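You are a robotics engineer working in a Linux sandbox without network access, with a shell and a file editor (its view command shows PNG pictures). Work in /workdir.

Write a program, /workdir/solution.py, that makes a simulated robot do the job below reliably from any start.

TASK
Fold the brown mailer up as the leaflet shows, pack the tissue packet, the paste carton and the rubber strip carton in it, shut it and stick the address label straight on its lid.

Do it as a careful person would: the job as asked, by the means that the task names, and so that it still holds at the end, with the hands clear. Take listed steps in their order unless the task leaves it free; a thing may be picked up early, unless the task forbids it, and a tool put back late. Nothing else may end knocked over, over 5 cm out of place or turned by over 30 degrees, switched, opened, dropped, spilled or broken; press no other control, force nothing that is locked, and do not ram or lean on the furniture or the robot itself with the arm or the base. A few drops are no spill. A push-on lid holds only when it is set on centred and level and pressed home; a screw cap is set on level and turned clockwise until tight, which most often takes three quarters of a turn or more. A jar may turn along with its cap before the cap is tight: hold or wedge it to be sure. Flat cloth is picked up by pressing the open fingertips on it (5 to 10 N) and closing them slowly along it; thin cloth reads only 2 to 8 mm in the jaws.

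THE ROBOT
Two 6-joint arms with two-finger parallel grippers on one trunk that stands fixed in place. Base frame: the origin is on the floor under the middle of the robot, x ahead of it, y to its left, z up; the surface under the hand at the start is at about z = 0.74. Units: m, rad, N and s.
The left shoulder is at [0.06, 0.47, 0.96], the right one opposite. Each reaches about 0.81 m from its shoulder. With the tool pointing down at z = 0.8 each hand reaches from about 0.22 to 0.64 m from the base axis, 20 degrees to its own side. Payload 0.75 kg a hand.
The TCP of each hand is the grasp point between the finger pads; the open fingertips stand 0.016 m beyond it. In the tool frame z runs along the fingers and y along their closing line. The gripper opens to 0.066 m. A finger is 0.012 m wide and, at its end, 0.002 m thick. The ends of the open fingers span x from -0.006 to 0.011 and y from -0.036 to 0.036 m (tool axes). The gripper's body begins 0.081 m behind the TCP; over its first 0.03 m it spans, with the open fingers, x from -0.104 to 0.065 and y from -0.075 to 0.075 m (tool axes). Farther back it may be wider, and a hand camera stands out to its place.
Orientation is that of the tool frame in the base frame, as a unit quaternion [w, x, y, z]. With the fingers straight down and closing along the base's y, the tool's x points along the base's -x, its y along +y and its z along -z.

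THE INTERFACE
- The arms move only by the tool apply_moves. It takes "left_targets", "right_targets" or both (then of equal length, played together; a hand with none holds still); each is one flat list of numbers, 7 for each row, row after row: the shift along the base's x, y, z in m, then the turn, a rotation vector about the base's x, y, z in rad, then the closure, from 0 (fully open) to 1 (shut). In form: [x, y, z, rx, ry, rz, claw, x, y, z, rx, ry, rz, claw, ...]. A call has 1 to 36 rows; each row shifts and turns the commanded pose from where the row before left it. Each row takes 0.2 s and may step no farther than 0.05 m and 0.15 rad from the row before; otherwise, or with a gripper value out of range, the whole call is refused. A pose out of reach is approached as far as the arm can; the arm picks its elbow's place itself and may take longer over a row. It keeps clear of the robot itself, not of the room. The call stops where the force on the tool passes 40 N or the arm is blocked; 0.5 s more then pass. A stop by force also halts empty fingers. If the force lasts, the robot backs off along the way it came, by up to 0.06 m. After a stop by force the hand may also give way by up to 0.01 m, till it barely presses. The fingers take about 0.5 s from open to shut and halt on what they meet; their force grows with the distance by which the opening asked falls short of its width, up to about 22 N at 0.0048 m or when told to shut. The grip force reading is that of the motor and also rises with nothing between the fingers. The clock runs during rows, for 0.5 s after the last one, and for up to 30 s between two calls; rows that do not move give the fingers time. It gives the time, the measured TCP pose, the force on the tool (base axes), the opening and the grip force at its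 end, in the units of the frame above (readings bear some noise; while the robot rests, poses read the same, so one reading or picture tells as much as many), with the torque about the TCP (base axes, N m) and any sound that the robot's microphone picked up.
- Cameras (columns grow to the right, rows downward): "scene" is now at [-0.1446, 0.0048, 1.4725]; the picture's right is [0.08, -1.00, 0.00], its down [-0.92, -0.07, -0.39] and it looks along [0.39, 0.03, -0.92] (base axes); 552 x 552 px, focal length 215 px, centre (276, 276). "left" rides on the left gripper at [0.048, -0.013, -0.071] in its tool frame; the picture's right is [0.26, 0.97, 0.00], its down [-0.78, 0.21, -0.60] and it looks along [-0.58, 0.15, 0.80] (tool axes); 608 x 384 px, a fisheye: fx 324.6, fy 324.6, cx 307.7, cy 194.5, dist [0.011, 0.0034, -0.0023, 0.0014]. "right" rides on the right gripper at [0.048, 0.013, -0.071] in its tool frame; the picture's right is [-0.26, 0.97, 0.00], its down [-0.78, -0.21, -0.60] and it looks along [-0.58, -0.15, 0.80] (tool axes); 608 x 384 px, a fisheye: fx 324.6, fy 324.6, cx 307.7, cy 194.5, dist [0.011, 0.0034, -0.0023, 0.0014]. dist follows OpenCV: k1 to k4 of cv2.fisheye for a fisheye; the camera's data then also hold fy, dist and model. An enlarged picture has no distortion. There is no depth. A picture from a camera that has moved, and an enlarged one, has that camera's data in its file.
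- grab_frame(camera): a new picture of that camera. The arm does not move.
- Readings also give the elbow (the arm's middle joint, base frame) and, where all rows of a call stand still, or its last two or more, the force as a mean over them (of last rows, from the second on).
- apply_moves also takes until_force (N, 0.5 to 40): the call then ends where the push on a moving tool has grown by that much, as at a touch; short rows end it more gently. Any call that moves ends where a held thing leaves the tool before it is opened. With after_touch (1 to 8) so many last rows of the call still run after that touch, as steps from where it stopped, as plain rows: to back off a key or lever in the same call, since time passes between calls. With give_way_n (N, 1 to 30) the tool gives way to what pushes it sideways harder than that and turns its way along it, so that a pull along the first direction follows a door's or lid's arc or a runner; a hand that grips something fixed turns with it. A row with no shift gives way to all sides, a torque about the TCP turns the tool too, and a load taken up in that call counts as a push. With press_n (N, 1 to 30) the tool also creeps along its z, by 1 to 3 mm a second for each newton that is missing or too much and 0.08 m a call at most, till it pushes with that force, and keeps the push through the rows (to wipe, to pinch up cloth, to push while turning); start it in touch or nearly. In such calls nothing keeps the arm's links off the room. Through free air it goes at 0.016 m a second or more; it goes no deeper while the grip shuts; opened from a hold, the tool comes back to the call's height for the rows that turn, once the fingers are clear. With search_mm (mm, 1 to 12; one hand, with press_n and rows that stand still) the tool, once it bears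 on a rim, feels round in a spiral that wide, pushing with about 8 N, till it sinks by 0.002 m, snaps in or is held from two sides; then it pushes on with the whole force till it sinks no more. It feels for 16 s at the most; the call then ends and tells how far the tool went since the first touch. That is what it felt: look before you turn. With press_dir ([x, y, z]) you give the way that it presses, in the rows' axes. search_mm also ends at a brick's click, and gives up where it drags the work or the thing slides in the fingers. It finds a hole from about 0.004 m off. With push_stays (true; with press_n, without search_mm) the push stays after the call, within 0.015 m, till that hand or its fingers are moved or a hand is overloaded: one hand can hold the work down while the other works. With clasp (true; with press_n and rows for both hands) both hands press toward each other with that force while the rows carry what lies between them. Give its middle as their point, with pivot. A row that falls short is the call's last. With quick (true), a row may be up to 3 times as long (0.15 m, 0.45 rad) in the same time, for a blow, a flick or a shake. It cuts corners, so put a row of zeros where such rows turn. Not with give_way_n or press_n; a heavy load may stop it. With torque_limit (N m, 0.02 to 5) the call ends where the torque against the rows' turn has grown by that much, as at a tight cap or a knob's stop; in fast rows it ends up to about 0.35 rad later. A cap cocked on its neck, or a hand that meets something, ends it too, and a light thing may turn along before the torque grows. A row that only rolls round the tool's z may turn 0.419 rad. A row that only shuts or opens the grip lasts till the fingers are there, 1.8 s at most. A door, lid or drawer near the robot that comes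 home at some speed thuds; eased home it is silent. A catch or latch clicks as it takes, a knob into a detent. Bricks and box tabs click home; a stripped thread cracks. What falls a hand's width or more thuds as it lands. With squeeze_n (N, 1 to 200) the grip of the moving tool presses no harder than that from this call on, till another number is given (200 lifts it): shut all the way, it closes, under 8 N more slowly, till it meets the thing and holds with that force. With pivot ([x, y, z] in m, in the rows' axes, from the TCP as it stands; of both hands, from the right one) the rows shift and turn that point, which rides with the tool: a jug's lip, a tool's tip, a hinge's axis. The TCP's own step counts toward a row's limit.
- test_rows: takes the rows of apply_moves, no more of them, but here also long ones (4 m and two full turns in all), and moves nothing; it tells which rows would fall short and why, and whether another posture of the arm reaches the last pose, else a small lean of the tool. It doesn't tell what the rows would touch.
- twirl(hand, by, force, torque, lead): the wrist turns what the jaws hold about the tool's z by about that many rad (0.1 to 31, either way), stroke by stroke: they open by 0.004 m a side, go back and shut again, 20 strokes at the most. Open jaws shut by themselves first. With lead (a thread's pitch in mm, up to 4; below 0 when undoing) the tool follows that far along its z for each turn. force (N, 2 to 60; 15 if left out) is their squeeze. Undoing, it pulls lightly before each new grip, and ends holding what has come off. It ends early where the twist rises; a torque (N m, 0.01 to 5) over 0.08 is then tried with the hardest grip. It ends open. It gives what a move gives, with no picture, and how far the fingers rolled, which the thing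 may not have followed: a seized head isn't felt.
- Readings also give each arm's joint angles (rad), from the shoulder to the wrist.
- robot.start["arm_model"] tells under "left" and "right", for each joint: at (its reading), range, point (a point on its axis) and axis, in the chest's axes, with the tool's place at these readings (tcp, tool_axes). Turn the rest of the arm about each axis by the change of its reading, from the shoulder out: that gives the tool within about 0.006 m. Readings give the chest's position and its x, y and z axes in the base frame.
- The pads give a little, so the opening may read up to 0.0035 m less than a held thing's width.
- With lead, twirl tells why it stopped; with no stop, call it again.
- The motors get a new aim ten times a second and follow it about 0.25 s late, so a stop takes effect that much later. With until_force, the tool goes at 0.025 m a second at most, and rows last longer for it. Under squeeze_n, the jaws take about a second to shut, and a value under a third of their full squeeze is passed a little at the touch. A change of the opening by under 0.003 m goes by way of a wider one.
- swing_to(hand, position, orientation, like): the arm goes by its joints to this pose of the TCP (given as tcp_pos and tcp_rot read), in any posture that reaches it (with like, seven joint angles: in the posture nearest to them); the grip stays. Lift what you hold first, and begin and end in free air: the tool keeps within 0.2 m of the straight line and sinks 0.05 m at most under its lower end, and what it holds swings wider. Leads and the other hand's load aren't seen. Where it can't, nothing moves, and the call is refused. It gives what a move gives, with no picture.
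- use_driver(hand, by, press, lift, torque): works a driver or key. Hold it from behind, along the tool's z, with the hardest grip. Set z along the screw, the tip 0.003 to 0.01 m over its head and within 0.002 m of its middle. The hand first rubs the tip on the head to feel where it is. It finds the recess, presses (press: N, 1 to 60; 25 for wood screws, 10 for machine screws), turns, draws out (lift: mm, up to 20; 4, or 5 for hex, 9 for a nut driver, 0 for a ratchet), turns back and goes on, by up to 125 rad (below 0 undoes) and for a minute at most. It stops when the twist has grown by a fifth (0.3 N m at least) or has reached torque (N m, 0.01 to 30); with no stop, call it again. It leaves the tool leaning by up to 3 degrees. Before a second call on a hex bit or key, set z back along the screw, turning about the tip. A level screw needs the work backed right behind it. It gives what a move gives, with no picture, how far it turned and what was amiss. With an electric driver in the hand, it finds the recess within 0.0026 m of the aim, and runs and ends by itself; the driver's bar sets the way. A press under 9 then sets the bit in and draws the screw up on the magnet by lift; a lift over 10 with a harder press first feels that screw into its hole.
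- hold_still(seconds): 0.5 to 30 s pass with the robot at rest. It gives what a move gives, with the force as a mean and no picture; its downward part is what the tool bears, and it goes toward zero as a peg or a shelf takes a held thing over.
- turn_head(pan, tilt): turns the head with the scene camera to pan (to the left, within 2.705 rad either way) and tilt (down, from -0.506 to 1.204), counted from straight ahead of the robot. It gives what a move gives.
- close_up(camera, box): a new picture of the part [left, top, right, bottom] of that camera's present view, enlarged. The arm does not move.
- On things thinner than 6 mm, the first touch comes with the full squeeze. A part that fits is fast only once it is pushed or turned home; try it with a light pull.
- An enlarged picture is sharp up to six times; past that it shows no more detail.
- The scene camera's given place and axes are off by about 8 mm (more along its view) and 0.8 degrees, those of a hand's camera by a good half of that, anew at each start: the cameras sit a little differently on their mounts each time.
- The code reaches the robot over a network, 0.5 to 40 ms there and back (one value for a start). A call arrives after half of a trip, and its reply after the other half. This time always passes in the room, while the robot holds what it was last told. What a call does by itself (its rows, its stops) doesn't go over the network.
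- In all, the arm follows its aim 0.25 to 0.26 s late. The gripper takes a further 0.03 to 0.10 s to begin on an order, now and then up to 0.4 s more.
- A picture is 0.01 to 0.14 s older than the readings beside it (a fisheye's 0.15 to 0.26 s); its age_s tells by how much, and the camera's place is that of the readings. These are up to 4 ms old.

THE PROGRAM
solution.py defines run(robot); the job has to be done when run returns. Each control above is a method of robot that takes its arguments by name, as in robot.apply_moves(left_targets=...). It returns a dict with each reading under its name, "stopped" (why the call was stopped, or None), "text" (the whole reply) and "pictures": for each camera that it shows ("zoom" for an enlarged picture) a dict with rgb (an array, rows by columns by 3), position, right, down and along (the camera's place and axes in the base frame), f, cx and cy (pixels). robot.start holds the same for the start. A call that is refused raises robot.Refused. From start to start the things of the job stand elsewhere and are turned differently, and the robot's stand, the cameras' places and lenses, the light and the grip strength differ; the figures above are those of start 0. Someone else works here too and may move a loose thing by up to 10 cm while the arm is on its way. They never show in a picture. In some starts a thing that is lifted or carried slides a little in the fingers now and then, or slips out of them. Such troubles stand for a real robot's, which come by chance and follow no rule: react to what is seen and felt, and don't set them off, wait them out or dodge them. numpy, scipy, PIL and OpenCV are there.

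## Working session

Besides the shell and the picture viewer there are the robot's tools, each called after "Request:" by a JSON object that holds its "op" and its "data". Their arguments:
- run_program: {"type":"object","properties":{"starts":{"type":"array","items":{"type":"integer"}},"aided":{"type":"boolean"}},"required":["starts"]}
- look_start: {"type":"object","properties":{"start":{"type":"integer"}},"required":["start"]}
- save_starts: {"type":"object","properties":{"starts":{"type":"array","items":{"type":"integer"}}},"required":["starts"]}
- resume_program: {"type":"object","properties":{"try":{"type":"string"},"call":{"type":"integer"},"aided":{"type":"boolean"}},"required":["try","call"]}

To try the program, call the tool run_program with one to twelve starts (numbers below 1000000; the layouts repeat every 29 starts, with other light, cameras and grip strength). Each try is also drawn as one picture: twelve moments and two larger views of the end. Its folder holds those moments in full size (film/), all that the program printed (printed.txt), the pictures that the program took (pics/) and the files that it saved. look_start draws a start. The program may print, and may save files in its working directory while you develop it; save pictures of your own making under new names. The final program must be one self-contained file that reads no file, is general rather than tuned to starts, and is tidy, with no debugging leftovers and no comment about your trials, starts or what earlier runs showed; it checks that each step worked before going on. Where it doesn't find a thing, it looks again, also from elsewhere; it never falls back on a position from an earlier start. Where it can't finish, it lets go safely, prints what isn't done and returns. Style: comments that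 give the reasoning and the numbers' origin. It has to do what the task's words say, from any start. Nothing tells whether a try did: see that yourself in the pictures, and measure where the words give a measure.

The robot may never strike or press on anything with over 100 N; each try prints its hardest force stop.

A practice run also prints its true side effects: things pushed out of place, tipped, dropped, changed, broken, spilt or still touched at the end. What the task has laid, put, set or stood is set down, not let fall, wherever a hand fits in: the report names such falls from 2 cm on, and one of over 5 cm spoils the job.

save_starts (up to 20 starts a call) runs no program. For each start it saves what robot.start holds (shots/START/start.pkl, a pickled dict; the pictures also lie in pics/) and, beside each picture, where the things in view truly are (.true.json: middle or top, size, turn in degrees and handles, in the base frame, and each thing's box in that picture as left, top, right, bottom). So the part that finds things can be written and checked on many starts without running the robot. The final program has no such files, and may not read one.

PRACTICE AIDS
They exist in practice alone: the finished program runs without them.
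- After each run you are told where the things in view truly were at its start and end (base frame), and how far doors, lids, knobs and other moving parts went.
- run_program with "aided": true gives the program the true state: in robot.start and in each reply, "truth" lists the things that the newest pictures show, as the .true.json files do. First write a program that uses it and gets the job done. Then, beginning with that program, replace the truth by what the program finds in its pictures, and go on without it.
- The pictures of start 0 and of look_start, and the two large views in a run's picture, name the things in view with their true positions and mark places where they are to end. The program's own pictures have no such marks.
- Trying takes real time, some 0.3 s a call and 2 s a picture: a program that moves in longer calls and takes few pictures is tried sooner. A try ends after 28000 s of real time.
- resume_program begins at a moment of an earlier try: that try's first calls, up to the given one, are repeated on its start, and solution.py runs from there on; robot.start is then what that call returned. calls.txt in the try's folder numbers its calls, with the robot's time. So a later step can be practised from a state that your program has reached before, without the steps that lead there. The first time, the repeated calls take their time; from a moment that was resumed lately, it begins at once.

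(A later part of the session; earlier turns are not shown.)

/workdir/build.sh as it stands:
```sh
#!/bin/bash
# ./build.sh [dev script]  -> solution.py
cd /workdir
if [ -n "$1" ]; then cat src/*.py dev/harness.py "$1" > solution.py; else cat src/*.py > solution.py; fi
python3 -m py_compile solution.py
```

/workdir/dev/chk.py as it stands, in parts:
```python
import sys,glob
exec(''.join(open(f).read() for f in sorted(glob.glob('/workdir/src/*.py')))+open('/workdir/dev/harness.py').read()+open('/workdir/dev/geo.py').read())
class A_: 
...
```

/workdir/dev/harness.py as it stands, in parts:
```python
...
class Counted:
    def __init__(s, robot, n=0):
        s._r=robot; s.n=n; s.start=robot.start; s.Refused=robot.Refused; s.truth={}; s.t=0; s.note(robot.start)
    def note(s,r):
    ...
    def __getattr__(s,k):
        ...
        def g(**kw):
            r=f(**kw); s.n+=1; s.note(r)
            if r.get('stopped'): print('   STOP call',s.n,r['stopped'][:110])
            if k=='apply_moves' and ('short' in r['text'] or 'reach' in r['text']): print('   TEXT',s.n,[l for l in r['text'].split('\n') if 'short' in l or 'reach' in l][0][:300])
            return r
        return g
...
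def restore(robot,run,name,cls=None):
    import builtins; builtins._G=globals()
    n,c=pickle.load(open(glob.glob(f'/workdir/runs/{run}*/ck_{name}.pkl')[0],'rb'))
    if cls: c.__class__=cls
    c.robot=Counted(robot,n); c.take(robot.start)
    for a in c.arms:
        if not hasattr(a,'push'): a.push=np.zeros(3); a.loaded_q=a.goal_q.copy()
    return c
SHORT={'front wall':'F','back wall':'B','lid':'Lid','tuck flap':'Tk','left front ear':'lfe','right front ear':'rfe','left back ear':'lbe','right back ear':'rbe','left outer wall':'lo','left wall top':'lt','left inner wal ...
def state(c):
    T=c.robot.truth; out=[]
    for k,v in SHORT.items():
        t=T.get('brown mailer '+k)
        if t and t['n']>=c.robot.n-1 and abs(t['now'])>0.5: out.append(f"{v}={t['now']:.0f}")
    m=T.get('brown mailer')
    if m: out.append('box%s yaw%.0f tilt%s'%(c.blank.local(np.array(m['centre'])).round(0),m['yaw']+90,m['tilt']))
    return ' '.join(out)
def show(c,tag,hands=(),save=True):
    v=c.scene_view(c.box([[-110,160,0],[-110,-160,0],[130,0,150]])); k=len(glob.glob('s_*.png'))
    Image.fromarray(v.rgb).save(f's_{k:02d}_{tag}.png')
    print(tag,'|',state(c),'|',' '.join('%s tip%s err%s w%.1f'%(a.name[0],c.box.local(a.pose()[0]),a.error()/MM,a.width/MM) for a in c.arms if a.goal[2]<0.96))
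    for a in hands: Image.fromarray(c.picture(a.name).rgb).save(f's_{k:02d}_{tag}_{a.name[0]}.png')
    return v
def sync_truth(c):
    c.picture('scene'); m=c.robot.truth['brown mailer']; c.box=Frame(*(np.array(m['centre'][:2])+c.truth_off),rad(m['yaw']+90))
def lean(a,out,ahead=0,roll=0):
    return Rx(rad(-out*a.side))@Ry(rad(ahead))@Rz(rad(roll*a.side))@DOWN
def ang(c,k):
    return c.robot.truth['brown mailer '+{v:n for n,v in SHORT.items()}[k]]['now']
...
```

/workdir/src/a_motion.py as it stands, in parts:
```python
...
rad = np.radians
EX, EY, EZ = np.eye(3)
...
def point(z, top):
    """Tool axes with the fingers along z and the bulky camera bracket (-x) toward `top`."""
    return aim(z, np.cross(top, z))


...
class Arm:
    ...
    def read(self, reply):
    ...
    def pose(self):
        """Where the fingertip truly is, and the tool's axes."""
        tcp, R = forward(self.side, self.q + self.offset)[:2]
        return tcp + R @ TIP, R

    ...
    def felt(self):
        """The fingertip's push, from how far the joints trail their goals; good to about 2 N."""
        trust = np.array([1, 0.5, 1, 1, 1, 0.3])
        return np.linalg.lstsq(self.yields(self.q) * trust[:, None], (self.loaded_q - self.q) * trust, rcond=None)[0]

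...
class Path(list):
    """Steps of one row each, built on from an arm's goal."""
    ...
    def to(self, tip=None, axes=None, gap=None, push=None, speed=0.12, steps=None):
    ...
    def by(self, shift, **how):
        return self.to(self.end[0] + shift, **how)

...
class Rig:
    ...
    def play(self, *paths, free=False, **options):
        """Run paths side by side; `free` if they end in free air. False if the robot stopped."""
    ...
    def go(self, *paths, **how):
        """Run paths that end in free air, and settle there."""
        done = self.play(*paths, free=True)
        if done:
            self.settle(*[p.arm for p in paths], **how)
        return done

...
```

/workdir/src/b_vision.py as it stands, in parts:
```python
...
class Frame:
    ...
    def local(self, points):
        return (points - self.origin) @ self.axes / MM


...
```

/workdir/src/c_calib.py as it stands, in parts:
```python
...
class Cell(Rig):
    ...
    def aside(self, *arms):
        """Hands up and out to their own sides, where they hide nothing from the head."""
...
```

View /workdir/start0/pics/000_scene.png

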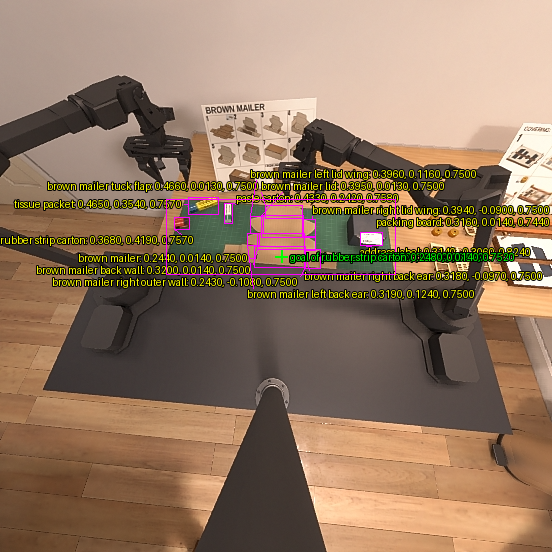

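```bash
cd /workdir && sed -n '/^def Fest/,$p' runs/015_start13/solution.py; tail -30 runs/015_start13/printed.txt; sed -n '/^def Fest/,$p' runs/020_start13/solution.py | head -50
```

```text
def Fest(a):
    """force of the hand on the world from the joint errors (friction lead assumed in the sense of motion)"""
    tcp,R,ax,at=forward(a.side,a.q); J=np.cross(ax,tcp+R@TIP-at)
    w=np.array([1,.5,1,1,1,.3]); return np.linalg.lstsq(J*(GIVE*w/0.002)[:,None],(a.goal_q-a.q)*w/0.002,rcond=None)[0]
def run(robot):
    c=restore(robot,'008','cal'); L,R=c.left,c.right; B=c.box
    ax=lean(R,12); g=0.02; f=ax[:,1]*g/2
    P=lambda *p: B(*p)+f
    c.go(Path(L).to(B(40,0,40),lean(L,45),0).to(B(40,0,10)),Path(R).to(P(70,-141,40),ax,g).to(P(70,-141,8)))
    c.play(Path(L).to(B(40,0,-14),speed=0.02),Path(R).to(P(70,-139,-1),speed=0.02))
    c.play(Path(L).to(B(40,-4,-14)),Path(R).to(P(70,-121,-1),speed=0.02))
    show(c,'push')
    def pr(t):
        p=B.local(R.pose()[0]-f); a=rad(ang(c,'rbe')); h=B.local(np.array(c.robot.truth['brown mailer right back ear']['pivot'])+[*c.truth_off,0])
        d=p-[0,h[1],1.3]; print(t,'ear %.1f along %.1f across %.1f'%(np.degrees(a),-d[1]*np.cos(a)+d[2]*np.sin(a),d[2]*np.cos(a)+d[1]*np.sin(a)),'hy',h[1].round(1),'err',R.error()/MM,'F',Fest(R),'w%.1f'%(R.width/MM))
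        return np.degrees(a)
    pr('p'); best=0
    for b in range(4,90,3):
        t=P(70,-90-43*np.cos(rad(b)),1+43*np.sin(rad(b)))+[0,0.012*np.cos(rad(b*0.5)),-0.012*np.sin(rad(b*0.5))]
        c.play(Path(R).to(t,speed=0.006)); a=pr(b); best=max(a,best)
        if a<best-5: break
    show(c,'top',[R])
    c.play(Path(R).by([0,-0.01,0.02]));show(c,'rel')
    c.robot.hold_still(seconds=10); show(c,'rel10')
    ckpt(c,'ear')
13 ear 5.4 along 42.2 across -1.2 hy -86.6 err [-3.   8.9  5.2] F [-1.6  3.9  1.5] w21.4
16 ear 8.4 along 42.3 across -1.3 hy -86.6 err [-3.3  9.3  5. ] F [-1.5  4.1  1.3] w21.4
19 ear 10.5 along 42.0 across -1.2 hy -86.6 err [-3.3  9.3  5.2] F [-1.2  4.5  0.9] w21.5
22 ear 12.2 along 42.1 across -1.0 hy -86.6 err [-3.3 10.   5.5] F [-1.6  4.4  1.4] w21.4
25 ear 14.8 along 41.9 across -1.0 hy -86.6 err [-3.4 10.1  5.5] F [-1.6  4.5  1.4] w21.5
28 ear 17.7 along 42.9 across -1.2 hy -85.6 err [-3.3 10.6  5.1] F [-1.2  4.9  0.9] w21.5
31 ear 21.8 along 42.7 across -1.1 hy -85.6 err [-3.4 10.4  3.8] F [-1.   5.3  0.3] w21.9
34 ear 25.8 along 42.5 across -1.0 hy -85.6 err [-3.4 10.2  2.6] F [-0.7  5.4 -0.3] w21.5
37 ear 30.2 along 42.5 across -1.0 hy -85.6 err [-3.6  9.9  1.2] F [-0.1  5.9 -1.4] w21.5
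40 ear 33.1 along 42.1 across -0.7 hy -85.6 err [-3.7  9.6  0.8] F [ 0.3  6.2 -2. ] w21.9
43 ear 37.2 along 42.2 across -0.6 hy -85.6 err [-3.9  9.4 -0.4] F [ 0.5  6.4 -2.6] w21.8
46 ear 43.0 along 42.1 across -0.3 hy -85.6 err [-4.1  7.9 -2.5] F [ 0.9  6.4 -3.6] w21.6
49 ear 45.3 along 42.1 across -0.3 hy -85.6 err [-3.9  8.2 -2.5] F [ 0.3  5.8 -2.9] w21.8
52 ear 49.1 along 42.8 across -0.8 hy -84.6 err [-4.2  7.7 -3.5] F [ 0.7  5.8 -3.7] w21.6
55 ear 52.1 along 42.6 across -0.8 hy -84.6 err [-4.2  7.4 -3.7] F [ 0.5  5.4 -3.4] w21.6
58 ear 56.9 along 42.5 across -0.7 hy -84.6 err [-4.3  6.2 -4.8] F [ 0.7  5.1 -4. ] w21.5
61 ear 60.9 along 42.4 across -0.8 hy -84.6 err [-4.3  5.5 -5.5] F [ 0.3  4.4 -3.8] w21.4
64 ear 68.2 along 42.6 across -0.8 hy -84.6 err [-4.5  2.6 -7.3] F [-0.   3.  -3.9] w20.9
67 ear 73.5 along 42.8 across -1.0 hy -84.6 err [-4.2  1.  -8.1] F [-0.3  2.  -3.7] w20.4
70 ear 77.3 along 42.8 across -0.7 hy -84.6 err [-4.3 -0.1 -8.4] F [-0.9  1.  -3.2] w20.3
73 ear 81.8 along 42.9 across -1.2 hy -84.6 err [-4.3 -0.9 -8.7] F [-1.2  0.3 -2.9] w20.1
76 ear 85.0 along 42.8 across -1.1 hy -84.6 err [-4.1 -1.5 -8.5] F [-1.1  0.  -2.9] w20.1
79 ear 88.1 along 42.8 across -1.2 hy -84.6 err [-4.2 -1.7 -8.5] F [-1.3 -0.1 -2.7] w20.2
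82 ear 91.4 along 42.7 across -1.3 hy -84.6 err [-4.4 -2.  -8.3] F [-1.  -0.1 -3. ] w20.1
85 ear 94.8 along 43.0 across -1.3 hy -84.6 err [-4.2 -2.5 -8.5] F [-1.1 -0.5 -2.9] w19.7
88 ear 98.2 along 42.7 across -1.3 hy -84.6 err [-4.1 -3.  -8.1] F [-1.  -0.6 -2.9] w19.7
top | rbe=98 box[-3.  8.  1.] yaw1 tilt0 | l tip[ 45.8 -10.8   1.9] err[ -5.7   6.9 -15.9] w0.1 r tip[ 73.7 -70.   45.8] err[-4.1 -3.  -8.1] w19.7
rel | rbe=54 box[-3.  8.  1.] yaw1 tilt0 | l tip[ 45.8 -10.9   1.9] err[ -5.7   7.  -15.9] w0.1 r tip[ 69.7 -82.5  56.1] err[ 0.1 -0.6  1.6] w19.9
rel10 | rbe=54 box[-3.  8.  1.] yaw1 tilt0 | l tip[ 45.8 -10.9   1.9] err[ -5.7   7.  -15.9] w0.1 r tip[ 69.7 -82.5  56.1] err[ 0.1 -0.6  1.6] w19.9
CKPT ear call 78 t=115.8
def Fest(a): return a.felt()
def run(robot):
    c=restore(robot,'008','cal'); L,R=c.left,c.right; B=c.box
    ax=point([np.sin(rad(8)),-0.1,-1],[0,-1,0]); g=0.04; f=ax[:,1]*g/2*np.sign(ax[0,1])+[0,0,0.001]
    P=lambda *p: B(*p)+f
    H=point([0,1,-1],EZ)
    c.go(Path(R).to(B(5,-60,40),H,0).to(B(5,-60,10)),Path(L).to(P(-117,25,40),ax,g))
    c.play(Path(R).to(B(5,-60,6),speed=0.02).to(push=[0,0,-8])); print(B.local(R.pose()[0]),R.felt())
    c.play(Path(R).to(B(25,-60,6),push=[5,0,-8],speed=0.02)); print(B.local(R.pose()[0]),R.felt(),state(c))
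    R.let_be(); c.play(Path(R).to(push=[0,0,-18])); print(B.local(R.pose()[0]),R.felt(),state(c))
    sync_truth(c); B=c.box
    c.go(Path(L).to(P(-111,25,8)))
    c.play(Path(L).to(P(-111,25,0),speed=0.015).to(push=[0,0,-4])); print('mat',B.local(L.pose()[0]-f),L.felt())
    z0=B.local(L.pose()[0]-f)[2]
    c.play(Path(R).to(push=[-3,0,-18]),Path(L).to(P(-104,25,z0),push=[7,0,-2],speed=0.01))
    show(c,'push'); p0=B.local(L.pose()[0]-f); print(p0)
    def pr(t):
        p=B.local(L.pose()[0]-f); a=rad(ang(c,'F')); h=B.local(np.array(c.robot.truth['brown mailer front wall']['pivot'])+[*c.truth_off,0])
        d=p-[h[0],0,1.3]; F=Fest(L); print(t,'F %.1f along %.1f across %.1f'%(np.degrees(a),-d[0]*np.cos(a)+d[2]*np.sin(a),d[2]*np.cos(a)+d[0]*np.sin(a)),'h',h,'err',L.error()/MM,'F',F,'perp %.1f'%(F[0]*np.sin(a)+F[2]*np.cos(a)),'w%.1f'%(L.width/MM))
        return np.degrees(a)
    pr('p'); best=0
    for b in range(8,90,8):
        u=np.array([-np.cos(rad(b)),0,np.sin(rad(b))]); n=np.array([u[2],0,-u[0]])
        c.play(Path(L).to(P(p0+57*(u+EX)),push=-7*u+1*n,speed=0.008)); a=pr(b); best=max(a,best)
        if a<best-5: break
    show(c,'top')
    c.robot.hold_still(seconds=4); pr('held')
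    c.play(Path(L).by([-0.01,0,0.025],push=0));show(c,'rel')
    ckpt(c,'front')
```

```bash
cd /workdir && cat > dev/e4.py <<'EOF'
def hold(c,a,x,y,force=16):
    B=c.box; H=point([0,-a.side,-1],EZ)
    c.go(Path(a).to(B(x,y,45),H,0).to(B(x,y,11)))
    c.play(Path(a).to(B(x,y,6),speed=0.02).to(push=[0,0,-force]))
def run(robot):
    c=restore(robot,'008','cal'); L,R=c.left,c.right; B=c.box
    hold(c,R,10,-20,18)
    a=L; s=a.side
    def attempt(key,x,yh,ye,ln,F,down,up,speed,g=0.03,rise=12):
        sync_truth(c); B=c.box
        ax=lean(a,ln); f=ax[:,1]*g/2*s
        P=lambda *p: B(*p)-f
        c.go(Path(a).to(P(x,(ye+7)*s,15),ax,g).to(P(x,(ye+7)*s,6)))
        c.play(Path(a).to(P(x,(ye+7)*s,-1),speed=0.015,push=[0,0,-down]))
        z0=B.local(a.pose()[0]+f)[2]
        c.play(Path(a).to(P(x,(ye-1)*s,z0),speed=0.012).to(push=[0,-F*s,-down]))
        p0=B.local(a.pose()[0]+f); F0=a.felt(); L0=ye-yh; b=rise/L0
        path=Path(a).to(P(*p0),steps=1); out=[]
        for k in (0.5,1):
            u=np.array([0,s*np.cos(b*k),np.sin(b*k)]); n=np.array([0,-s*u[2],abs(u[1])])
            c.play(path.to(P(*(p0+L0*(u-[0,s,0]))),push=-F*u+up*n,speed=speed)); path=Path(a)
            out.append('%.1f(z%.1f)'%(ang(c,key),B.local(a.pose()[0]+f)[2]))
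        print(key,'lean',ln,'F',F,'down',down,'up',up,'v',speed,'| z0 %.1f'%z0,p0,F0,'->',*out,a.felt(),state(c).split('box')[1][:14])
        c.play(Path(a).by([0,0.012*s,0.006],push=0,speed=0.04),free=True)
    for ln,F,down,up,v in((12,6,2,1,.008),(12,3,2,1,.008),(12,6,2,1,.03),(12,9,2,1,.008),(25,6,2,1,.008),(40,6,2,1,.008),(40,3,2,1,.008),(3,6,2,1,.008),(12,6,6,1,.008)):
        attempt('lbe',72,90,133.1,ln,F,down,up,v,g=0.05)
    for ln,F,down,up,v in((12,6,2,1,.008),(12,3,2,1,.008),(40,6,2,1,.008)):
        attempt('li',-25,158,213.7,ln,F,down,up,v,g=0.05)
    show(c,'end')
EOF
./build.sh dev/e4.py
```

```text
(no output)
```

Request:
{"op": "resume_program", "data": {"try": "008_start13", "call": 34, "aided": true}}

```text
start 13: the program ran to its end; ended at 243 s after 125 calls; force stops 0; side effects: parcel is still touched; picture: runs/022_start13/film.png
truly, at the start (base frame, m): brown mailer middle [0.341, -0.026, 0.75], turned -90.0 degrees; tissue packet middle [0.413, 0.273, 0.757], turned 120.0 degrees; brown mailer inside top [0.345, -0.026, 0.752], turned -90.0 degrees; paste carton middle [0.302, 0.379, 0.758], turned -155.0 degrees; rubber strip carton middle [0.531, 0.151, 0.757], turned -98.0 degrees; address label middle [0.411, -0.346, 0.824], turned -90.0 degrees; brown mailer right outer wall middle [0.34, -0.148, 0.75], turned to 0.0 degrees (shut 90.0, open 0.0); brown mailer right back ear middle [0.415, -0.137, 0.75], turned to 0.0 degrees (shut 90.0, open 0.0); brown mailer right wall top middle [0.339, -0.181, 0.75], turned to -0.0 degrees (shut 90.0, open 0.0); brown mailer right front ear middle [0.265, -0.136, 0.75], turned to -0.0 degrees (shut 90.0, open 0.0); brown mailer back wall middle [0.417,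 -0.026, 0.75], turned to -0.0 degrees (shut 90.0, open 0.0); brown mailer front wall middle [0.264, -0.025, 0.75], turned to 0.0 degrees (shut 90.0, open 0.0); packing board middle [0.413, -0.026, 0.744], turned -90.0 degrees; brown mailer right inner wall middle [0.339, -0.212, 0.75], turned to -0.0 degrees (shut 90.0, open 0.0); brown mailer left inner wall middle [0.342, 0.16, 0.75], turned to -0.0 degrees (shut 90.0, open 0.0); brown mailer left wall top middle [0.342, 0.129, 0.75], turned to -0.0 degrees (shut 90.0, open 0.0)
truly, at the end (base frame, m): brown mailer middle [0.344, -0.026, 0.75], turned -91.0 degrees; tissue packet middle [0.414, 0.272, 0.757], turned 120.0 degrees; brown mailer inside top [0.348, -0.026, 0.752], turned -91.0 degrees; paste carton middle [0.302, 0.379, 0.758], turned -155.0 degrees; rubber strip carton middle [0.532, 0.151, 0.757], turned -98.0 degrees; address label middle [0.411, -0.347, 0.824], turned -90.0 degrees; brown mailer left inner wall middle [0.346, 0.16, 0.751], turned to 0.8 degrees (shut 90.0, open 0.0); packing board middle [0.413, -0.027, 0.744], turned -90.0 degrees; brown mailer back wall middle [0.42, -0.027, 0.75], turned to 0.0 degrees (shut 90.0, open 0.0); brown mailer left wall top middle [0.345, 0.129, 0.751], turned to 0.6 degrees (shut 90.0, open 0.0); brown mailer front wall middle [0.267, -0.025, 0.751], turned to 0.1 degrees (shut 90.0, open 0.0); brown mailer right outer wall middle [0.342, -0.148, 0.751], turned to 0.2 degrees (shut 90.0, open 0.0); brown mailer left outer wall middle [0.345, 0.097, 0.75], turned to 0.0 degrees (shut 90.0, open 0.0); brown mailer right back ear middle [0.417, -0.137, 0.751], turned to 0.1 degrees (shut 90.0, open 0.0); brown mailer right front ear middle [0.267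, -0.135, 0.751], turned to 0.0 degrees (shut 90.0, open 0.0); brown mailer left front ear middle [0.27, 0.085, 0.751], turned to 0.0 degrees (shut 90.0, open 0.0)
truly, parts that move: brown mailer right outer wall turns from 90 (shut) to 0 (open) degrees: 0 at the start, 0 to 0.2 on the way, 0.2 at the end; brown mailer right back ear turns from 90 (shut) to 0 (open) degrees: 0 at the start, 0 to 0.1 on the way, 0.1 at the end; brown mailer right wall top turns from 90 (shut) to 0 (open) degrees: -0 at the start, -0 to -0 on the way, -0 at the end; brown mailer right front ear turns from 90 (shut) to 0 (open) degrees: -0 at the start, -0 to -0 on the way, 0 at the end; brown mailer back wall turns from 90 (shut) to 0 (open) degrees: -0 at the start, -0 to 0.1 on the way, 0 at the end; brown mailer front wall turns from 90 (shut) to 0 (open) degrees: 0 at the start, 0 to 0.1 on the way, 0.1 at the end; brown mailer right inner wall turns from 90 (shut) to 0 (open) degrees: -0 at the start, -0 to -0 on the way, -0 at the end; brown mailer left inner wall turns from 90 (shut) to 0 (open) degrees: -0 at the start, -0.1 to 5.3 on the way, 0.8 at the end
lbe lean 12 F 6 down 2 up 1 v 0.008 | z0 -1.0 [ 70.3 130.5   0.6] [ 0.3 -4.8 -1.9] -> 0.8(z14.8) 0.8(z19.8) [ 0.5 -0.7 -1.3] [-3.  5.  1.] 
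lbe lean 12 F 3 down 2 up 1 v 0.008 | z0 -1.2 [ 70.8 131.1  -1.3] [ 0.4 -3.4 -2. ] -> 8.8(z4.6) 15.0(z9.2) [ 0.1 -4.1  0.1] [-3.  5.  1.] 
lbe lean 12 F 6 down 2 up 1 v 0.03 | z0 -0.9 [ 71.2 130.6   0.1] [ 0.8 -5.4 -2.8] -> 9.3(z5.2) 19.4(z12.5) [ 1.2 -6.7 -2.2] [-2.  5.  1.] 
lbe lean 12 F 9 down 2 up 1 v 0.008 | z0 -1.2 [ 69.9 130.8   0.2] [ 0.4 -7.6 -1.7] -> 10.3(z4.1) 19.0(z10.7) [-2.4 -5.5  1.8] [-2.  5.  1.] 
lbe lean 25 F 6 down 2 up 1 v 0.008 | z0 -0.2 [ 71.3 131.2   2.5] [ 1.  -6.5 -3.5] -> 21.1(z11.7) 28.6(z15.9) [-1.2 -2.2  1.2] [-2.  5.  1.] 
lbe lean 40 F 6 down 2 up 1 v 0.008 | z0 0.7 [ 66.5 127.8   2.2] [ 1.9 -4.3 -1.8] -> 28.1(z11.5) 33.9(z15.9) [-0.2 -0.3  0.7] [-1.  5.  1.] 
lbe lean 40 F 3 down 2 up 1 v 0.008 | z0 0.6 [ 68.7 126.8   1.9] [-1.   2.8 -1.4] -> 25.9(z9.6) 31.2(z13.8) [-1.8  3.2  2.1] [-1.  6.  1.] 
lbe lean 3 F 6 down 2 up 1 v 0.008 | z0 -1.5 [ 70.5 130.4   0.9] [-0.5 -4.5 -1.1] -> 23.5(z10.9) 30.4(z15.6) [-1.8 -3.1  0.7] [-1.  5.  1.] 
lbe lean 12 F 6 down 6 up 1 v 0.008 | z0 -1.3 [ 68.8 129.   -0.7] [ 0.5 -3.8 -5.2] -> 23.9(z7.0) 35.4(z13.6) [-1.5 -1.1  1. ] [-1.  5.  1.] 
li lean 12 F 6 down 2 up 1 v 0.008 | z0 -0.6 [-26.4 212.9  -0.9] [-0.4 -4.4  0. ] -> -0.1(z4.6) 5.3(z10.2) [-1.1 -4.   2.1] [-1.  5.  1.] 
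li lean 12 F 3 down 2 up 1 v 0.008 | z0 -0.8 [-25.8 212.9  -0.1] [-0.1 -3.3 -1.8] -> 1.4(z6.1) 3.1(z11.3) [-0.2 -1.9  1.7] [-1.  5.  1.] 
li lean 40 F 6 down 2 up 1 v 0.008 | z0 0.7 [-28.  208.4   2.4] [ 1.2 -2.1 -1.5] -> 3.1(z11.7) 3.9(z17.1) [ 1.5 -1.9 -1.8] [-0.  5.  1.] 
end | lt=1 li=1 box[-0.  5.  1.] yaw-1 tilt0 | l tip[-27.9 198.2  38.3] err[ 0.   1.7 -1.9] w50.1 r tip[ 11.  -20.    5.8] err[-3.   0.1  0.2] w0.2
```

```bash
cd /workdir && cat > dev/e4.py <<'EOF'
def hold(c,a,x,y,force=16):
    B=c.box; H=point([0,-a.side,-1],EZ)
    c.go(Path(a).to(B(x,y,45),H,0).to(B(x,y,11)))
    c.play(Path(a).to(B(x,y,6),speed=0.02).to(push=[0,0,-force]))
def height(c,key):
    if key[1]=='i':
        o,t,i=(rad(ang(c,key[0]+k)) for k in 'oti'); return 58*np.sin(o)+7*np.sin(o+t)+56*np.sin(o+t+i)
    return 43*np.sin(rad(ang(c,key)))
def run(robot):
    c=restore(robot,'008','cal'); L,R=c.left,c.right; B=c.box
    def attempt(a,key,x,yh,ye,ln,F,down,up,speed,g=0.04,rise=10):
        s=a.side
        sync_truth(c); B=c.box; h0=height(c,key)
        ax=lean(a,ln); f=ax[:,1]*g/2*s
        P=lambda *p: B(*p)-f
        c.go(Path(a).to(P(x,(ye+7)*s,15),ax,g).to(P(x,(ye+7)*s,6)))
        c.play(Path(a).to(P(x,(ye+7)*s,-1),speed=0.015).to(push=[0,0,-down]))
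        z0=B.local(a.pose()[0]+f)[2]
        c.play(Path(a).to(P(x,(ye-4)*s,z0),push=[0,-2*s,-down-1],speed=0.012))
        p1=B.local(a.pose()[0]+f)
        c.play(Path(a).to(P(p1[0],p1[1]-0.5*s,z0),push=[0,-F*s,-down-1],steps=4))
        p0=B.local(a.pose()[0]+f); F0=a.felt(); L0=ye-yh; b=rise/L0
        path=Path(a).to(P(*p0),push=[0,-F*s,0],steps=3); out=[]
        for k in (0.4,1):
            u=np.array([0,s*np.cos(b*k),np.sin(b*k)]); n=np.array([0,-s*u[2],abs(u[1])])
            c.play(path.to(P(*(p0+L0*(u-[0,s,0]))),push=-F*u+up*n,speed=speed)); path=Path(a)
            out.append('%.1f(z%.1f)'%(height(c,key),B.local(a.pose()[0]+f)[2]))
        print(key,'h0 %.1f'%h0,'lean',ln,'F',F,'dn',down,'| z0 %.1f'%z0,p1[1:],p0[1:],F0,'->',*out,a.felt(),state(c).split('box')[1][:16])
        c.play(Path(a).by([0,0.012*s,0.012],push=0,speed=0.04),free=True)
        c.play(Path(a).to(P(x,(ye-8)*s,18)).to(P(x,(ye-8)*s,1),speed=0.03,push=[0,0,-2]).to(P(x,(ye-8)*s,25),push=0),free=True)
    for a,b in((L,R),(R,L)):
        n=a.name[0]
        hold(c,b,0,20*b.side,18)
        for key,x,ln,F,down in(('be',72,12,5,4),('fe',-72,25,5,4),('be',72,40,5,4),('fe',-72,40,3,4),('be',72,25,3,4)):
            attempt(a,n+key,x,90,133.1,ln,F,down,0.5,0.01)
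        for ln,F,down in((25,5,4),(12,5,4)):
            attempt(a,n+'i',-25,158,213.7,ln,F,down,0.5,0.01)
        c.play(Path(b).to(push=0).by([0,0,0.05]),free=True); c.aside()
EOF
./build.sh dev/e4.py
```

```text
(no output)
```

Request:
{"op": "resume_program", "data": {"try": "008_start13", "call": 34, "aided": true}}

```text
start 13: the program crashed; ended at 50 s after 4 calls; force stops 0; side effects: parcel is still touched; picture: runs/023_start13/film.png
truly, at the start (base frame, m): brown mailer middle [0.341, -0.026, 0.75], turned -90.0 degrees; tissue packet middle [0.413, 0.273, 0.757], turned 120.0 degrees; brown mailer inside top [0.345, -0.026, 0.752], turned -90.0 degrees; paste carton middle [0.302, 0.379, 0.758], turned -155.0 degrees; rubber strip carton middle [0.531, 0.151, 0.757], turned -98.0 degrees; address label middle [0.411, -0.346, 0.824], turned -90.0 degrees; brown mailer right outer wall middle [0.34, -0.148, 0.75], turned to 0.0 degrees (shut 90.0, open 0.0); brown mailer right back ear middle [0.415, -0.137, 0.75], turned to 0.0 degrees (shut 90.0, open 0.0); brown mailer right wall top middle [0.339, -0.181, 0.75], turned to -0.0 degrees (shut 90.0, open 0.0); brown mailer right front ear middle [0.265, -0.136, 0.75], turned to -0.0 degrees (shut 90.0, open 0.0); brown mailer back wall middle [0.417, -0.026, 0.75], turned to -0.0 degrees (shut 90.0, open 0.0); brown mailer front wall middle [0.264, -0.025, 0.75], turned to 0.0 degrees (shut 90.0, open 0.0); packing board middle [0.413, -0.026, 0.744], turned -90.0 degrees; brown mailer right inner wall middle [0.339, -0.212, 0.75], turned to -0.0 degrees (shut 90.0, open 0.0); brown mailer left inner wall middle [0.342, 0.16, 0.75], turned to -0.0 degrees (shut 90.0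, open 0.0); brown mailer left wall top middle [0.342, 0.129, 0.75], turned to -0.0 degrees (shut 90.0, open 0.0)
truly, at the end (base frame, m): brown mailer middle [0.341, -0.026, 0.75], turned -90.0 degrees; tissue packet middle [0.413, 0.273, 0.757], turned 120.0 degrees; brown mailer inside top [0.345, -0.026, 0.752], turned -90.0 degrees; paste carton middle [0.302, 0.379, 0.758], turned -155.0 degrees; rubber strip carton middle [0.531, 0.151, 0.757], turned -98.0 degrees; address label middle [0.411, -0.346, 0.824], turned -90.0 degrees; packing board middle [0.413, -0.026, 0.744], turned -90.0 degrees; brown mailer front wall middle [0.264, -0.025, 0.75], turned to 0.0 degrees (shut 90.0, open 0.0); brown mailer back wall middle [0.417, -0.026, 0.75], turned to 0.0 degrees (shut 90.0, open 0.0); brown mailer right outer wall middle [0.34, -0.148, 0.75], turned to 0.0 degrees (shut 90.0, open 0.0); brown mailer right front ear middle [0.265, -0.136, 0.75], turned to 0.0 degrees (shut 90.0, open 0.0); brown mailer right back ear middle [0.415, -0.137, 0.75], turned to 0.0 degrees (shut 90.0, open 0.0); brown mailer right wall top middle [0.339, -0.181, 0.75], turned to -0.0 degrees (shut 90.0, open 0.0); brown mailer left outer wall middle [0.342, 0.097, 0.75], turned to 0.0 degrees (shut 90.0, open 0.0); brown mailer lid middle [0.492, -0.027, 0.751], turned to -0.0 degrees (shut 90.0, open 0.0); brown mailer right inner wall middle [0.339, -0.212, 0.751], turned to -0.0 degrees (shut 90.0, open 0.0)
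truly, parts that move: brown mailer right outer wall turns from 90 (shut) to 0 (open) degrees: 0 at the start, 0 to 0 on the way, 0 at the end; brown mailer right back ear turns from 90 (shut) to 0 (open) degrees: 0 at the start, 0 to 0 on the way, 0 at the end; brown mailer right wall top turns from 90 (shut) to 0 (open) degrees: -0 at the start, -0 to -0 on the way, -0 at the end; brown mailer right front ear turns from 90 (shut) to 0 (open) degrees: -0 at the start, -0 to -0 on the way, 0 at the end; brown mailer back wall turns from 90 (shut) to 0 (open) degrees: -0 at the start, -0 to -0 on the way, 0 at the end; brown mailer front wall turns from 90 (shut) to 0 (open) degrees: 0 at the start, 0 to 0 on the way, 0 at the end; brown mailer right inner wall turns from 90 (shut) to 0 (open) degrees: -0 at the start, -0 to -0 on the way, -0 at the end; brown mailer left inner wall turns from 90 (shut) to 0 (open) degrees: -0 at the start, -0 to -0 on the way, -0 at the end
Traceback (most recent call last):
  File "solution.py", line 758, in run
    attempt(a,n+key,x,90,133.1,ln,F,down,0.5,0.01)
    ~~~~~~~^^^^^^^^^^^^^^^^^^^^^^^^^^^^^^^^^^^^^^^
  File "solution.py", line 736, in attempt
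    sync_truth(c); B=c.box; h0=height(c,key)
                               ~~~~~~^^^^^^^
  File "solution.py", line 731, in height
    return 43*np.sin(rad(ang(c,key)))
                         ~~~^^^^^^^
  File "solution.py", line 722, in ang
    return c.robot.truth['brown mailer '+{v:n for n,v in SHORT.items()}[k]]['now']
           ~~~~~~~~~~~~~^^^^^^^^^^^^^^^^^^^^^^^^^^^^^^^^^^^^^^^^^^^^^^^^^^^
KeyError: 'brown mailer left back ear'
```

```bash
cd /workdir && python3 - <<'EOF'
import re
s=open('dev/harness.py').read()
s=s.replace("""    return c.robot.truth['brown mailer '+{v:n for n,v in SHORT.items()}[k]]['now']""","""    t=c.robot.truth.get('brown mailer '+{v:n for n,v in SHORT.items()}[k])
    return t['now'] if t and t['n']>=c.robot.n-1 else np.nan""")
open('dev/harness.py','w').write(s)
s=open('dev/e4.py').read()
s=s.replace("o,t,i=(rad(ang(c,key[0]+k)) for k in 'oti')","o,t,i=(rad(ang(c,key[0]+k)) for k in 'oti'); t=(o+i)/2 if np.isnan(t) else t")
open('dev/e4.py','w').write(s)
EOF
./build.sh dev/e4.py
```

```text
(no output)
```

Request:
{"op": "resume_program", "data": {"try": "008_start13", "call": 34, "aided": true}}

```text
start 13: the program ran to its end; ended at 365 s after 180 calls; force stops 11, the hardest at 86 N; side effects: none; picture: runs/024_start13/film.png
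truly, at the start (base frame, m): brown mailer middle [0.341, -0.026, 0.75], turned -90.0 degrees; tissue packet middle [0.413, 0.273, 0.757], turned 120.0 degrees; brown mailer inside top [0.345, -0.026, 0.752], turned -90.0 degrees; paste carton middle [0.302, 0.379, 0.758], turned -155.0 degrees; rubber strip carton middle [0.531, 0.151, 0.757], turned -98.0 degrees; address label middle [0.411, -0.346, 0.824], turned -90.0 degrees; brown mailer right outer wall middle [0.34, -0.148, 0.75], turned to 0.0 degrees (shut 90.0, open 0.0); brown mailer right back ear middle [0.415, -0.137, 0.75], turned to 0.0 degrees (shut 90.0, open 0.0); brown mailer right wall top middle [0.339, -0.181, 0.75], turned to -0.0 degrees (shut 90.0, open 0.0); brown mailer right front ear middle [0.265, -0.136, 0.75], turned to -0.0 degrees (shut 90.0, open 0.0); brown mailer back wall middle [0.417, -0.026, 0.75], turned to -0.0 degrees (shut 90.0, open 0.0); brown mailer front wall middle [0.264, -0.025, 0.75], turned to 0.0 degrees (shut 90.0, open 0.0); packing board middle [0.413, -0.026, 0.744], turned -90.0 degrees; brown mailer right inner wall middle [0.339, -0.212, 0.75], turned to -0.0 degrees (shut 90.0, open 0.0); brown mailer left inner wall middle [0.342, 0.16, 0.75], turned to -0.0 degrees (shut 90.0, open 0.0); brown mailer left wall top middle [0.342, 0.129, 0.75], turned to -0.0 degrees (shut 90.0, open 0.0)
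truly, at the end (base frame, m): brown mailer middle [0.356, -0.098, 0.75], turned -83.0 degrees; tissue packet middle [0.413, 0.272, 0.757], turned 120.0 degrees; brown mailer inside top [0.36, -0.097, 0.752], turned -83.0 degrees; paste carton middle [0.302, 0.379, 0.758], turned -155.0 degrees; rubber strip carton middle [0.531, 0.151, 0.757], turned -98.0 degrees; address label middle [0.413, -0.35, 0.75], turned 174.0 degrees; label feeder middle [0.505, -0.343, 0.786], turned -97.0 degrees; brown mailer right inner wall middle [0.38, -0.283, 0.751], turned to 0.4 degrees (shut 90.0, open 0.0); brown mailer right wall top middle [0.376, -0.251, 0.751], turned to 0.6 degrees (shut 90.0, open 0.0); brown mailer right outer wall middle [0.372, -0.219, 0.75], turned to -0.0 degrees (shut 90.0, open 0.0); brown mailer right front ear middle [0.296, -0.217, 0.751], turned to 0.1 degrees (shut 90.0, open 0.0); brown mailer right back ear middle [0.444, -0.198, 0.751], turned to 0.1 degrees (shut 90.0, open 0.0); brown mailer right lid wing middle [0.519, -0.181, 0.751], turned to 0.0 degrees (shut 90.0, open 0.0); brown mailer front wall middle [0.28, -0.108, 0.751], turned to 0.1 degrees (shut 90.0, open 0.0); brown mailer back wall middle [0.432, -0.088, 0.75], turned to 0.0 degrees (shut 90.0, open 0.0); bare wing panel middle [0.389, -0.645, 0.753], turned 90.0 degrees
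truly, parts that move: brown mailer right outer wall turns from 90 (shut) to 0 (open) degrees: 0 at the start, 0 to 0.1 on the way, -0 at the end; brown mailer right back ear turns from 90 (shut) to 0 (open) degrees: 0 at the start, 0 to 0.1 on the way, 0.1 at the end; brown mailer right wall top turns from 90 (shut) to 0 (open) degrees: -0 at the start, -0 to 1.3 on the way, 0.6 at the end; brown mailer right front ear turns from 90 (shut) to 0 (open) degrees: -0 at the start, -0 to 0.1 on the way, 0.1 at the end; brown mailer back wall turns from 90 (shut) to 0 (open) degrees: -0 at the start, -0 to -0 on the way, 0 at the end; brown mailer front wall turns from 90 (shut) to 0 (open) degrees: 0 at the start, 0 to 0.1 on the way, 0.1 at the end; brown mailer right inner wall turns from 90 (shut) to 0 (open) degrees: -0 at the start, -0 to 0.6 on the way, 0.4 at the end; brown mailer left inner wall turns from 90 (shut) to 0 (open) degrees: -0 at the start, -0 to -0 on the way, -0 at the end
(z9.9) 0.0(z15.4) [-1.1  0.9  0.5] [ -3. -59.   1.]
li h0 0.0 lean 12 F 5 dn 4 | z0 -1.1 [209.3  -1. ] [204.1  -0.5] [ 0.9 -1.5 -3.6] -> 0.0(z7.9) 0.0(z14.1) [ 0. -0. -0.] [ -1. -72.   1.]
rbe h0 nan lean 12 F 5 dn 4 | z0 -0.7 [-151.5   -2.6] [-159.     0.4] [ 1.8 24.4 -8.6] -> 0.0(z11.5) 0.0(z17.4) [ 5.1 24.4 -9.5] [ -1. -72.   1.]
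   STOP call 142 stopped in row 3 (left hand): the force on the tool passed its limit at 43 N (the readings are from after the 
rfe h0 nan lean 25 F 5 dn 4 | z0 -1.8 [-152.6   -1.6] [-165.2    2.4] [ 24.4  83.2 -30.3] -> 0.0(z15.9) 0.0(z20.2) [ 22.1  74.  -23.1] [ -0. -72.   1.]
   STOP call 157 stopped in row 8 (right hand): the force on the tool passed its limit at 86 N (the readings are from after the
   STOP call 158 stopped in row 5 (right hand): the force on the tool passed its limit at 40 N (the readings are from after the
   STOP call 159 stopped in row 6 (right hand): the force on the tool passed its limit at 40 N (the readings are from after the
rbe h0 nan lean 40 F 5 dn 4 | z0 6.5 [-137.7    7. ] [-134.3    5.8] [-2.1  0.8  0.5] -> 0.0(z10.0) 0.0(z16.9) [-4.3 -1.5  6.8] [  8. -69.   1.]
   STOP call 164 stopped in row 6 (right hand): the force on the tool passed its limit at 44 N (the readings are from after the
rfe h0 nan lean 40 F 3 dn 4 | z0 8.2 [-134.8   20.3] [-138.1   13.8] [-12.3  -1.6  -0.1] -> 0.1(z34.7) 0.1(z39.3) [-19.   -9.4  -0.9] [  7. -69.   1.]
   STOP call 179 stopped in row 8 (right hand): the force on the tool passed its limit at 50 N (the readings are from after the
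   STOP call 180 stopped in row 7 (right hand): the force on the tool passed its limit at 40 N (the readings are from after the
   STOP call 181 stopped in row 5 (right hand): the force on the tool passed its limit at 40 N (the readings are from after the
rbe h0 nan lean 25 F 3 dn 4 | z0 10.1 [-129.6   11. ] [-129.6    7.4] [-5.2 -0.8  6.1] -> 0.1(z12.5) 0.1(z14.1) [-4.  -0.5  8.2] [ 13. -69.   1.]
   STOP call 186 stopped in row 3 (right hand): the force on the tool passed its limit at 44 N (the readings are from after the
ri h0 1.5 lean 25 F 5 dn 4 | z0 -1.7 [-221.1   -1.9] [-226.3    6.9] [22.2 59.5 -4.1] -> 1.5(z28.0) 1.5(z31.6) [21.6 47.3 -5.9] [ 13. -69.   1.]
   STOP call 207 stopped in row 3 (right hand): the force on the tool passed its limit at 40 N (the readings are from after the
ri h0 1.4 lean 12 F 5 dn 4 | z0 -2.2 [-238.8   -1.7] [-238.2   -2. ] [-0.7  6.1 -5.7] -> 1.4(z4.0) 1.4(z8.4) [-11.7   1.5   5.3] [ 13. -69.   1.]
```

```bash
cd /workdir && head -12 runs/024_start13/printed.txt | cut -c1-220
```

```text
   STOP call 40 stopped in row 10 (right hand): the force on the tool passed its limit at 42 N (the readings are from after th
lbe h0 nan lean 12 F 5 dn 4 | z0 -1.1 [132.   -0.9] [127.   -0.8] [ 0.2 -1.6 -3.7] -> 1.1(z8.7) 1.1(z12.3) [-0.5  0.9  0.8] [-4. -4.  1.] ya
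lfe h0 nan lean 25 F 5 dn 4 | z0 -0.9 [127.6  -0.7] [123.9   0. ] [ 0.8 -1.9 -4.5] -> 0.0(z8.7) 0.0(z14.0) [-1.4  3.7  1.5] [ -4. -13.   1.]
lbe h0 nan lean 40 F 5 dn 4 | z0 0.3 [127.5   0.4] [121.5   0.7] [-2.   1.7 -2. ] -> 0.6(z10.8) 0.6(z15.3) [-1.9  2.6  0.1] [ -5. -28.   1.]
lfe h0 0.0 lean 40 F 3 dn 4 | z0 -0.5 [127.7  -0.7] [126.6  -0.4] [-1.  -0.9 -3.6] -> 0.0(z8.0) 0.0(z13.4) [ 0.4 -1.7 -2.4] [ -4. -34.   1.]
lbe h0 0.6 lean 25 F 3 dn 4 | z0 -0.2 [128.   -0.6] [124.4  -0.4] [ 0.7 -1.8 -4.7] -> 0.0(z6.8) 0.0(z12.8) [-0.6  1.2  0.5] [ -5. -45.   1.]
li h0 0.0 lean 25 F 5 dn 4 | z0 -0.2 [208.   -0.3] [203.1  -0.4] [ 0.2 -3.1 -2.5] -> 0.0(z9.9) 0.0(z15.4) [-1.1  0.9  0.5] [ -3. -59.   1.]
li h0 0.0 lean 12 F 5 dn 4 | z0 -1.1 [209.3  -1. ] [204.1  -0.5] [ 0.9 -1.5 -3.6] -> 0.0(z7.9) 0.0(z14.1) [ 0. -0. -0.] [ -1. -72.   1.]
rbe h0 nan lean 12 F 5 dn 4 | z0 -0.7 [-151.5   -2.6] [-159.     0.4] [ 1.8 24.4 -8.6] -> 0.0(z11.5) 0.0(z17.4) [ 5.1 24.4 -9.5] [ -1. -72.   1.]
   STOP call 142 stopped in row 3 (left hand): the force on the tool passed its limit at 43 N (the readings are from after the 
rfe h0 nan lean 25 F 5 dn 4 | z0 -1.8 [-152.6   -1.6] [-165.2    2.4] [ 24.4  83.2 -30.3] -> 0.0(z15.9) 0.0(z20.2) [ 22.1  74.  -23.1] [ -0. -72.   1.]
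   STOP call 157 stopped in row 8 (right hand): the force on the tool passed its limit at 86 N (the readings are from after the
```

```bash
cd /workdir && sed -i "s/hold(c,b,0,20\*b.side,18)/hold(c,b,0,20*b.side,12); print('hold',b.force,b.felt())/" dev/e4.py && python3 - <<'EOF'
s=open('/workdir/dev/harness.py').read()
s=s.replace("""if r.get('stopped'): print('   STOP call',s.n,r['stopped'][:110])""","""if r.get('stopped'):
                print('   STOP call',s.n,r['stopped'][:110])
                if s.strict: raise SystemExit""").replace("s.t=0; s.note","s.t=0; s.strict=True; s.note")
open('/workdir/dev/harness.py','w').write(s)
EOF
./build.sh dev/e4.py
```

```text
(no output)
```

Request:
{"op": "resume_program", "data": {"try": "008_start13", "call": 34, "aided": true}}

```text
start 13: the program ran to its end; ended at 370 s after 178 calls; force stops 0; side effects: none; picture: runs/025_start13/film.png
truly, at the start (base frame, m): brown mailer middle [0.341, -0.026, 0.75], turned -90.0 degrees; tissue packet middle [0.413, 0.273, 0.757], turned 120.0 degrees; brown mailer inside top [0.345, -0.026, 0.752], turned -90.0 degrees; paste carton middle [0.302, 0.379, 0.758], turned -155.0 degrees; rubber strip carton middle [0.531, 0.151, 0.757], turned -98.0 degrees; address label middle [0.411, -0.346, 0.824], turned -90.0 degrees; brown mailer right outer wall middle [0.34, -0.148, 0.75], turned to 0.0 degrees (shut 90.0, open 0.0); brown mailer right back ear middle [0.415, -0.137, 0.75], turned to 0.0 degrees (shut 90.0, open 0.0); brown mailer right wall top middle [0.339, -0.181, 0.75], turned to -0.0 degrees (shut 90.0, open 0.0); brown mailer right front ear middle [0.265, -0.136, 0.75], turned to -0.0 degrees (shut 90.0, open 0.0); brown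 mailer back wall middle [0.417, -0.026, 0.75], turned to -0.0 degrees (shut 90.0, open 0.0); brown mailer front wall middle [0.264, -0.025, 0.75], turned to 0.0 degrees (shut 90.0, open 0.0); packing board middle [0.413, -0.026, 0.744], turned -90.0 degrees; brown mailer right inner wall middle [0.339, -0.212, 0.75], turned to -0.0 degrees (shut 90.0, open 0.0); brown mailer left inner wall middle [0.342, 0.16, 0.75], turned to -0.0 degrees (shut 90.0, open 0.0); brown mailer left wall top middle [0.342, 0.129, 0.75], turned to -0.0 degrees (shut 90.0, open 0.0)
truly, at the end (base frame, m): brown mailer middle [0.342, -0.025, 0.75], turned -90.0 degrees; tissue packet middle [0.413, 0.273, 0.757], turned 120.0 degrees; brown mailer inside top [0.346, -0.026, 0.752], turned -90.0 degrees; paste carton middle [0.302, 0.379, 0.758], turned -155.0 degrees; rubber strip carton middle [0.531, 0.151, 0.757], turned -98.0 degrees; address label middle [0.411, -0.346, 0.824], turned -90.0 degrees; label feeder middle [0.472, -0.347, 0.786], turned -90.0 degrees; brown mailer right inner wall middle [0.341, -0.212, 0.751], turned to 0.0 degrees (shut 90.0, open 0.0); bare wing panel middle [0.389, -0.645, 0.753], turned 90.0 degrees; brown mailer right wall top middle [0.342, -0.18, 0.751], turned to -0.1 degrees (shut 90.0, open 0.0); brown mailer left inner wall middle [0.343, 0.161, 0.751], turned to 0.0 degrees (shut 90.0, open 0.0); brown mailer right outer wall middle [0.342, -0.148, 0.751], turned to 0.0 degrees (shut 90.0, open 0.0); brown mailer right front ear middle [0.267, -0.136, 0.751], turned to 0.0 degrees (shut 90.0, open 0.0); bare tail panel middle [0.39, -0.72, 0.753], turned -90.0 degrees; brown mailer left wall top middle [0.343, 0.129, 0.751], turned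 to -0.1 degrees (shut 90.0, open 0.0); brown mailer right back ear middle [0.417, -0.136, 0.751], turned to 0.0 degrees (shut 90.0, open 0.0)
truly, parts that move: brown mailer right outer wall turns from 90 (shut) to 0 (open) degrees: 0 at the start, 0 to 2.7 on the way, 0 at the end; brown mailer right back ear turns from 90 (shut) to 0 (open) degrees: 0 at the start, 0 to 10.6 on the way, 0 at the end; brown mailer right wall top turns from 90 (shut) to 0 (open) degrees: -0 at the start, -0.1 to 3.4 on the way, -0.1 at the end; brown mailer right front ear turns from 90 (shut) to 0 (open) degrees: -0 at the start, -0 to 5.4 on the way, 0 at the end; brown mailer back wall turns from 90 (shut) to 0 (open) degrees: -0 at the start, -0 to -0 on the way, 0 at the end; brown mailer front wall turns from 90 (shut) to 0 (open) degrees: 0 at the start, 0 to 0 on the way, 0 at the end; brown mailer right inner wall turns from 90 (shut) to 0 (open) degrees: -0 at the start, -0 to 3.2 on the way, 0 at the end; brown mailer left inner wall turns from 90 (shut) to 0 (open) degrees: -0 at the start, -0 to 4.3 on the way, 0 at the end
hold [-1.8 -5.1 28.1] [ -0.4  -0.8 -11.5]
lbe h0 nan lean 12 F 5 dn 4 | z0 -0.9 [131.8  -1.4] [131.1  -1.1] [ 0.1 -5.1 -5.2] -> 3.6(z2.3) 7.2(z6.1) [-0.1 -4.3  0.3] [-3.  5.  1.] ya
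lfe h0 nan lean 25 F 5 dn 4 | z0 -0.8 [134.1  -0.6] [134.4  -0.6] [ 1.2 -6.2 -7.8] -> 4.6(z4.2) 0.1(z14.7) [ 0.2  1.8 -1.2] [-3.  5.  1.] ya
lbe h0 nan lean 40 F 5 dn 4 | z0 0.3 [132.4   0.4] [131.8   0.7] [-0.3 -4.8 -5.2] -> 0.4(z7.3) 0.4(z10.7) [-0.7  1.3  0.9] [-3.  6.  1.] ya
lfe h0 nan lean 40 F 3 dn 4 | z0 -0.4 [134.   -0.2] [133.9   0.5] [-0.  -4.5 -5.9] -> 0.6(z8.7) 0.6(z13.4) [ 0.4 -2.1 -1.9] [-3.  6.  1.] ya
lbe h0 nan lean 25 F 3 dn 4 | z0 -0.3 [131.8  -0.2] [131.1  -0.2] [ 0.8 -4.7 -5.4] -> 2.3(z3.7) 0.8(z8.9) [-0.4 -0.9  1.3] [-3.  6.  1.] ya
li h0 0.0 lean 25 F 5 dn 4 | z0 0.0 [213.6  -0. ] [212.8   0.9] [ 0.9 -6.4 -7.5] -> 5.2(z5.3) 11.0(z11.6) [-0.8 -5.2 -0.6] [-3.  6.  1.] ya
li h0 -0.0 lean 12 F 5 dn 4 | z0 -0.5 [213.7  -0.7] [213.3  -0.7] [ 0.2 -6.  -5.5] -> 2.8(z2.2) 8.9(z8.3) [-0.8 -3.6  1.5] [-3.  6.  1.] ya
hold [-4.8  4.7 25.2] [ -0.2   0.1 -11. ]
rbe h0 nan lean 12 F 5 dn 4 | z0 -0.2 [-133.6   -0.2] [-133.2    0.2] [ 1.8  7.3 -7.2] -> 3.3(z3.2) 7.9(z8.2) [-0.9  3.9  0.4] [-2.  6.  1.] ya
rfe h0 nan lean 25 F 5 dn 4 | z0 0.3 [-131.     0.6] [-130.3    1.2] [ 1.1  7.7 -6.7] -> 4.0(z6.7) 0.5(z15.9) [-1.2 -2.3 -0.4] [-2.  6.  1.] ya
rbe h0 nan lean 40 F 5 dn 4 | z0 0.1 [-133.8    0.5] [-133.7    0.6] [-0.6  4.8 -3.8] -> 2.4(z4.7) 0.5(z12.4) [-2.2 -2.8  1.8] [-2.  6.  1.] ya
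rfe h0 nan lean 40 F 3 dn 4 | z0 0.6 [-131.3    0.9] [-131.4    1. ] [-1.5  1.9 -5.3] -> 0.8(z8.3) 0.8(z13.3) [-2.2 -3.9  1.3] [-2.  6.  1.] ya
rbe h0 nan lean 25 F 3 dn 4 | z0 -0.1 [-132.7    0.2] [-132.7    0.3] [ 2.3  5.9 -7.9] -> 2.0(z4.1) 0.9(z11.2) [ 0.9  0.8 -0.5] [-2.  5.  1.] ya
ri h0 nan lean 25 F 5 dn 4 | z0 0.5 [-211.8    0.5] [-211.3    1.2] [ 1.2  6.6 -7. ] -> 4.5(z5.5) 10.8(z11.7) [ 1.5  7.2 -3.4] [-2.  6.  1.] ya
ri h0 -0.1 lean 12 F 5 dn 4 | z0 -0.1 [-211.9   -0.2] [-210.8    0.2] [-0.3  3.8 -4.6] -> 2.4(z2.8) 7.3(z7.4) [-3.5  2.   6.5] [-2.  6.  1.] ya
```

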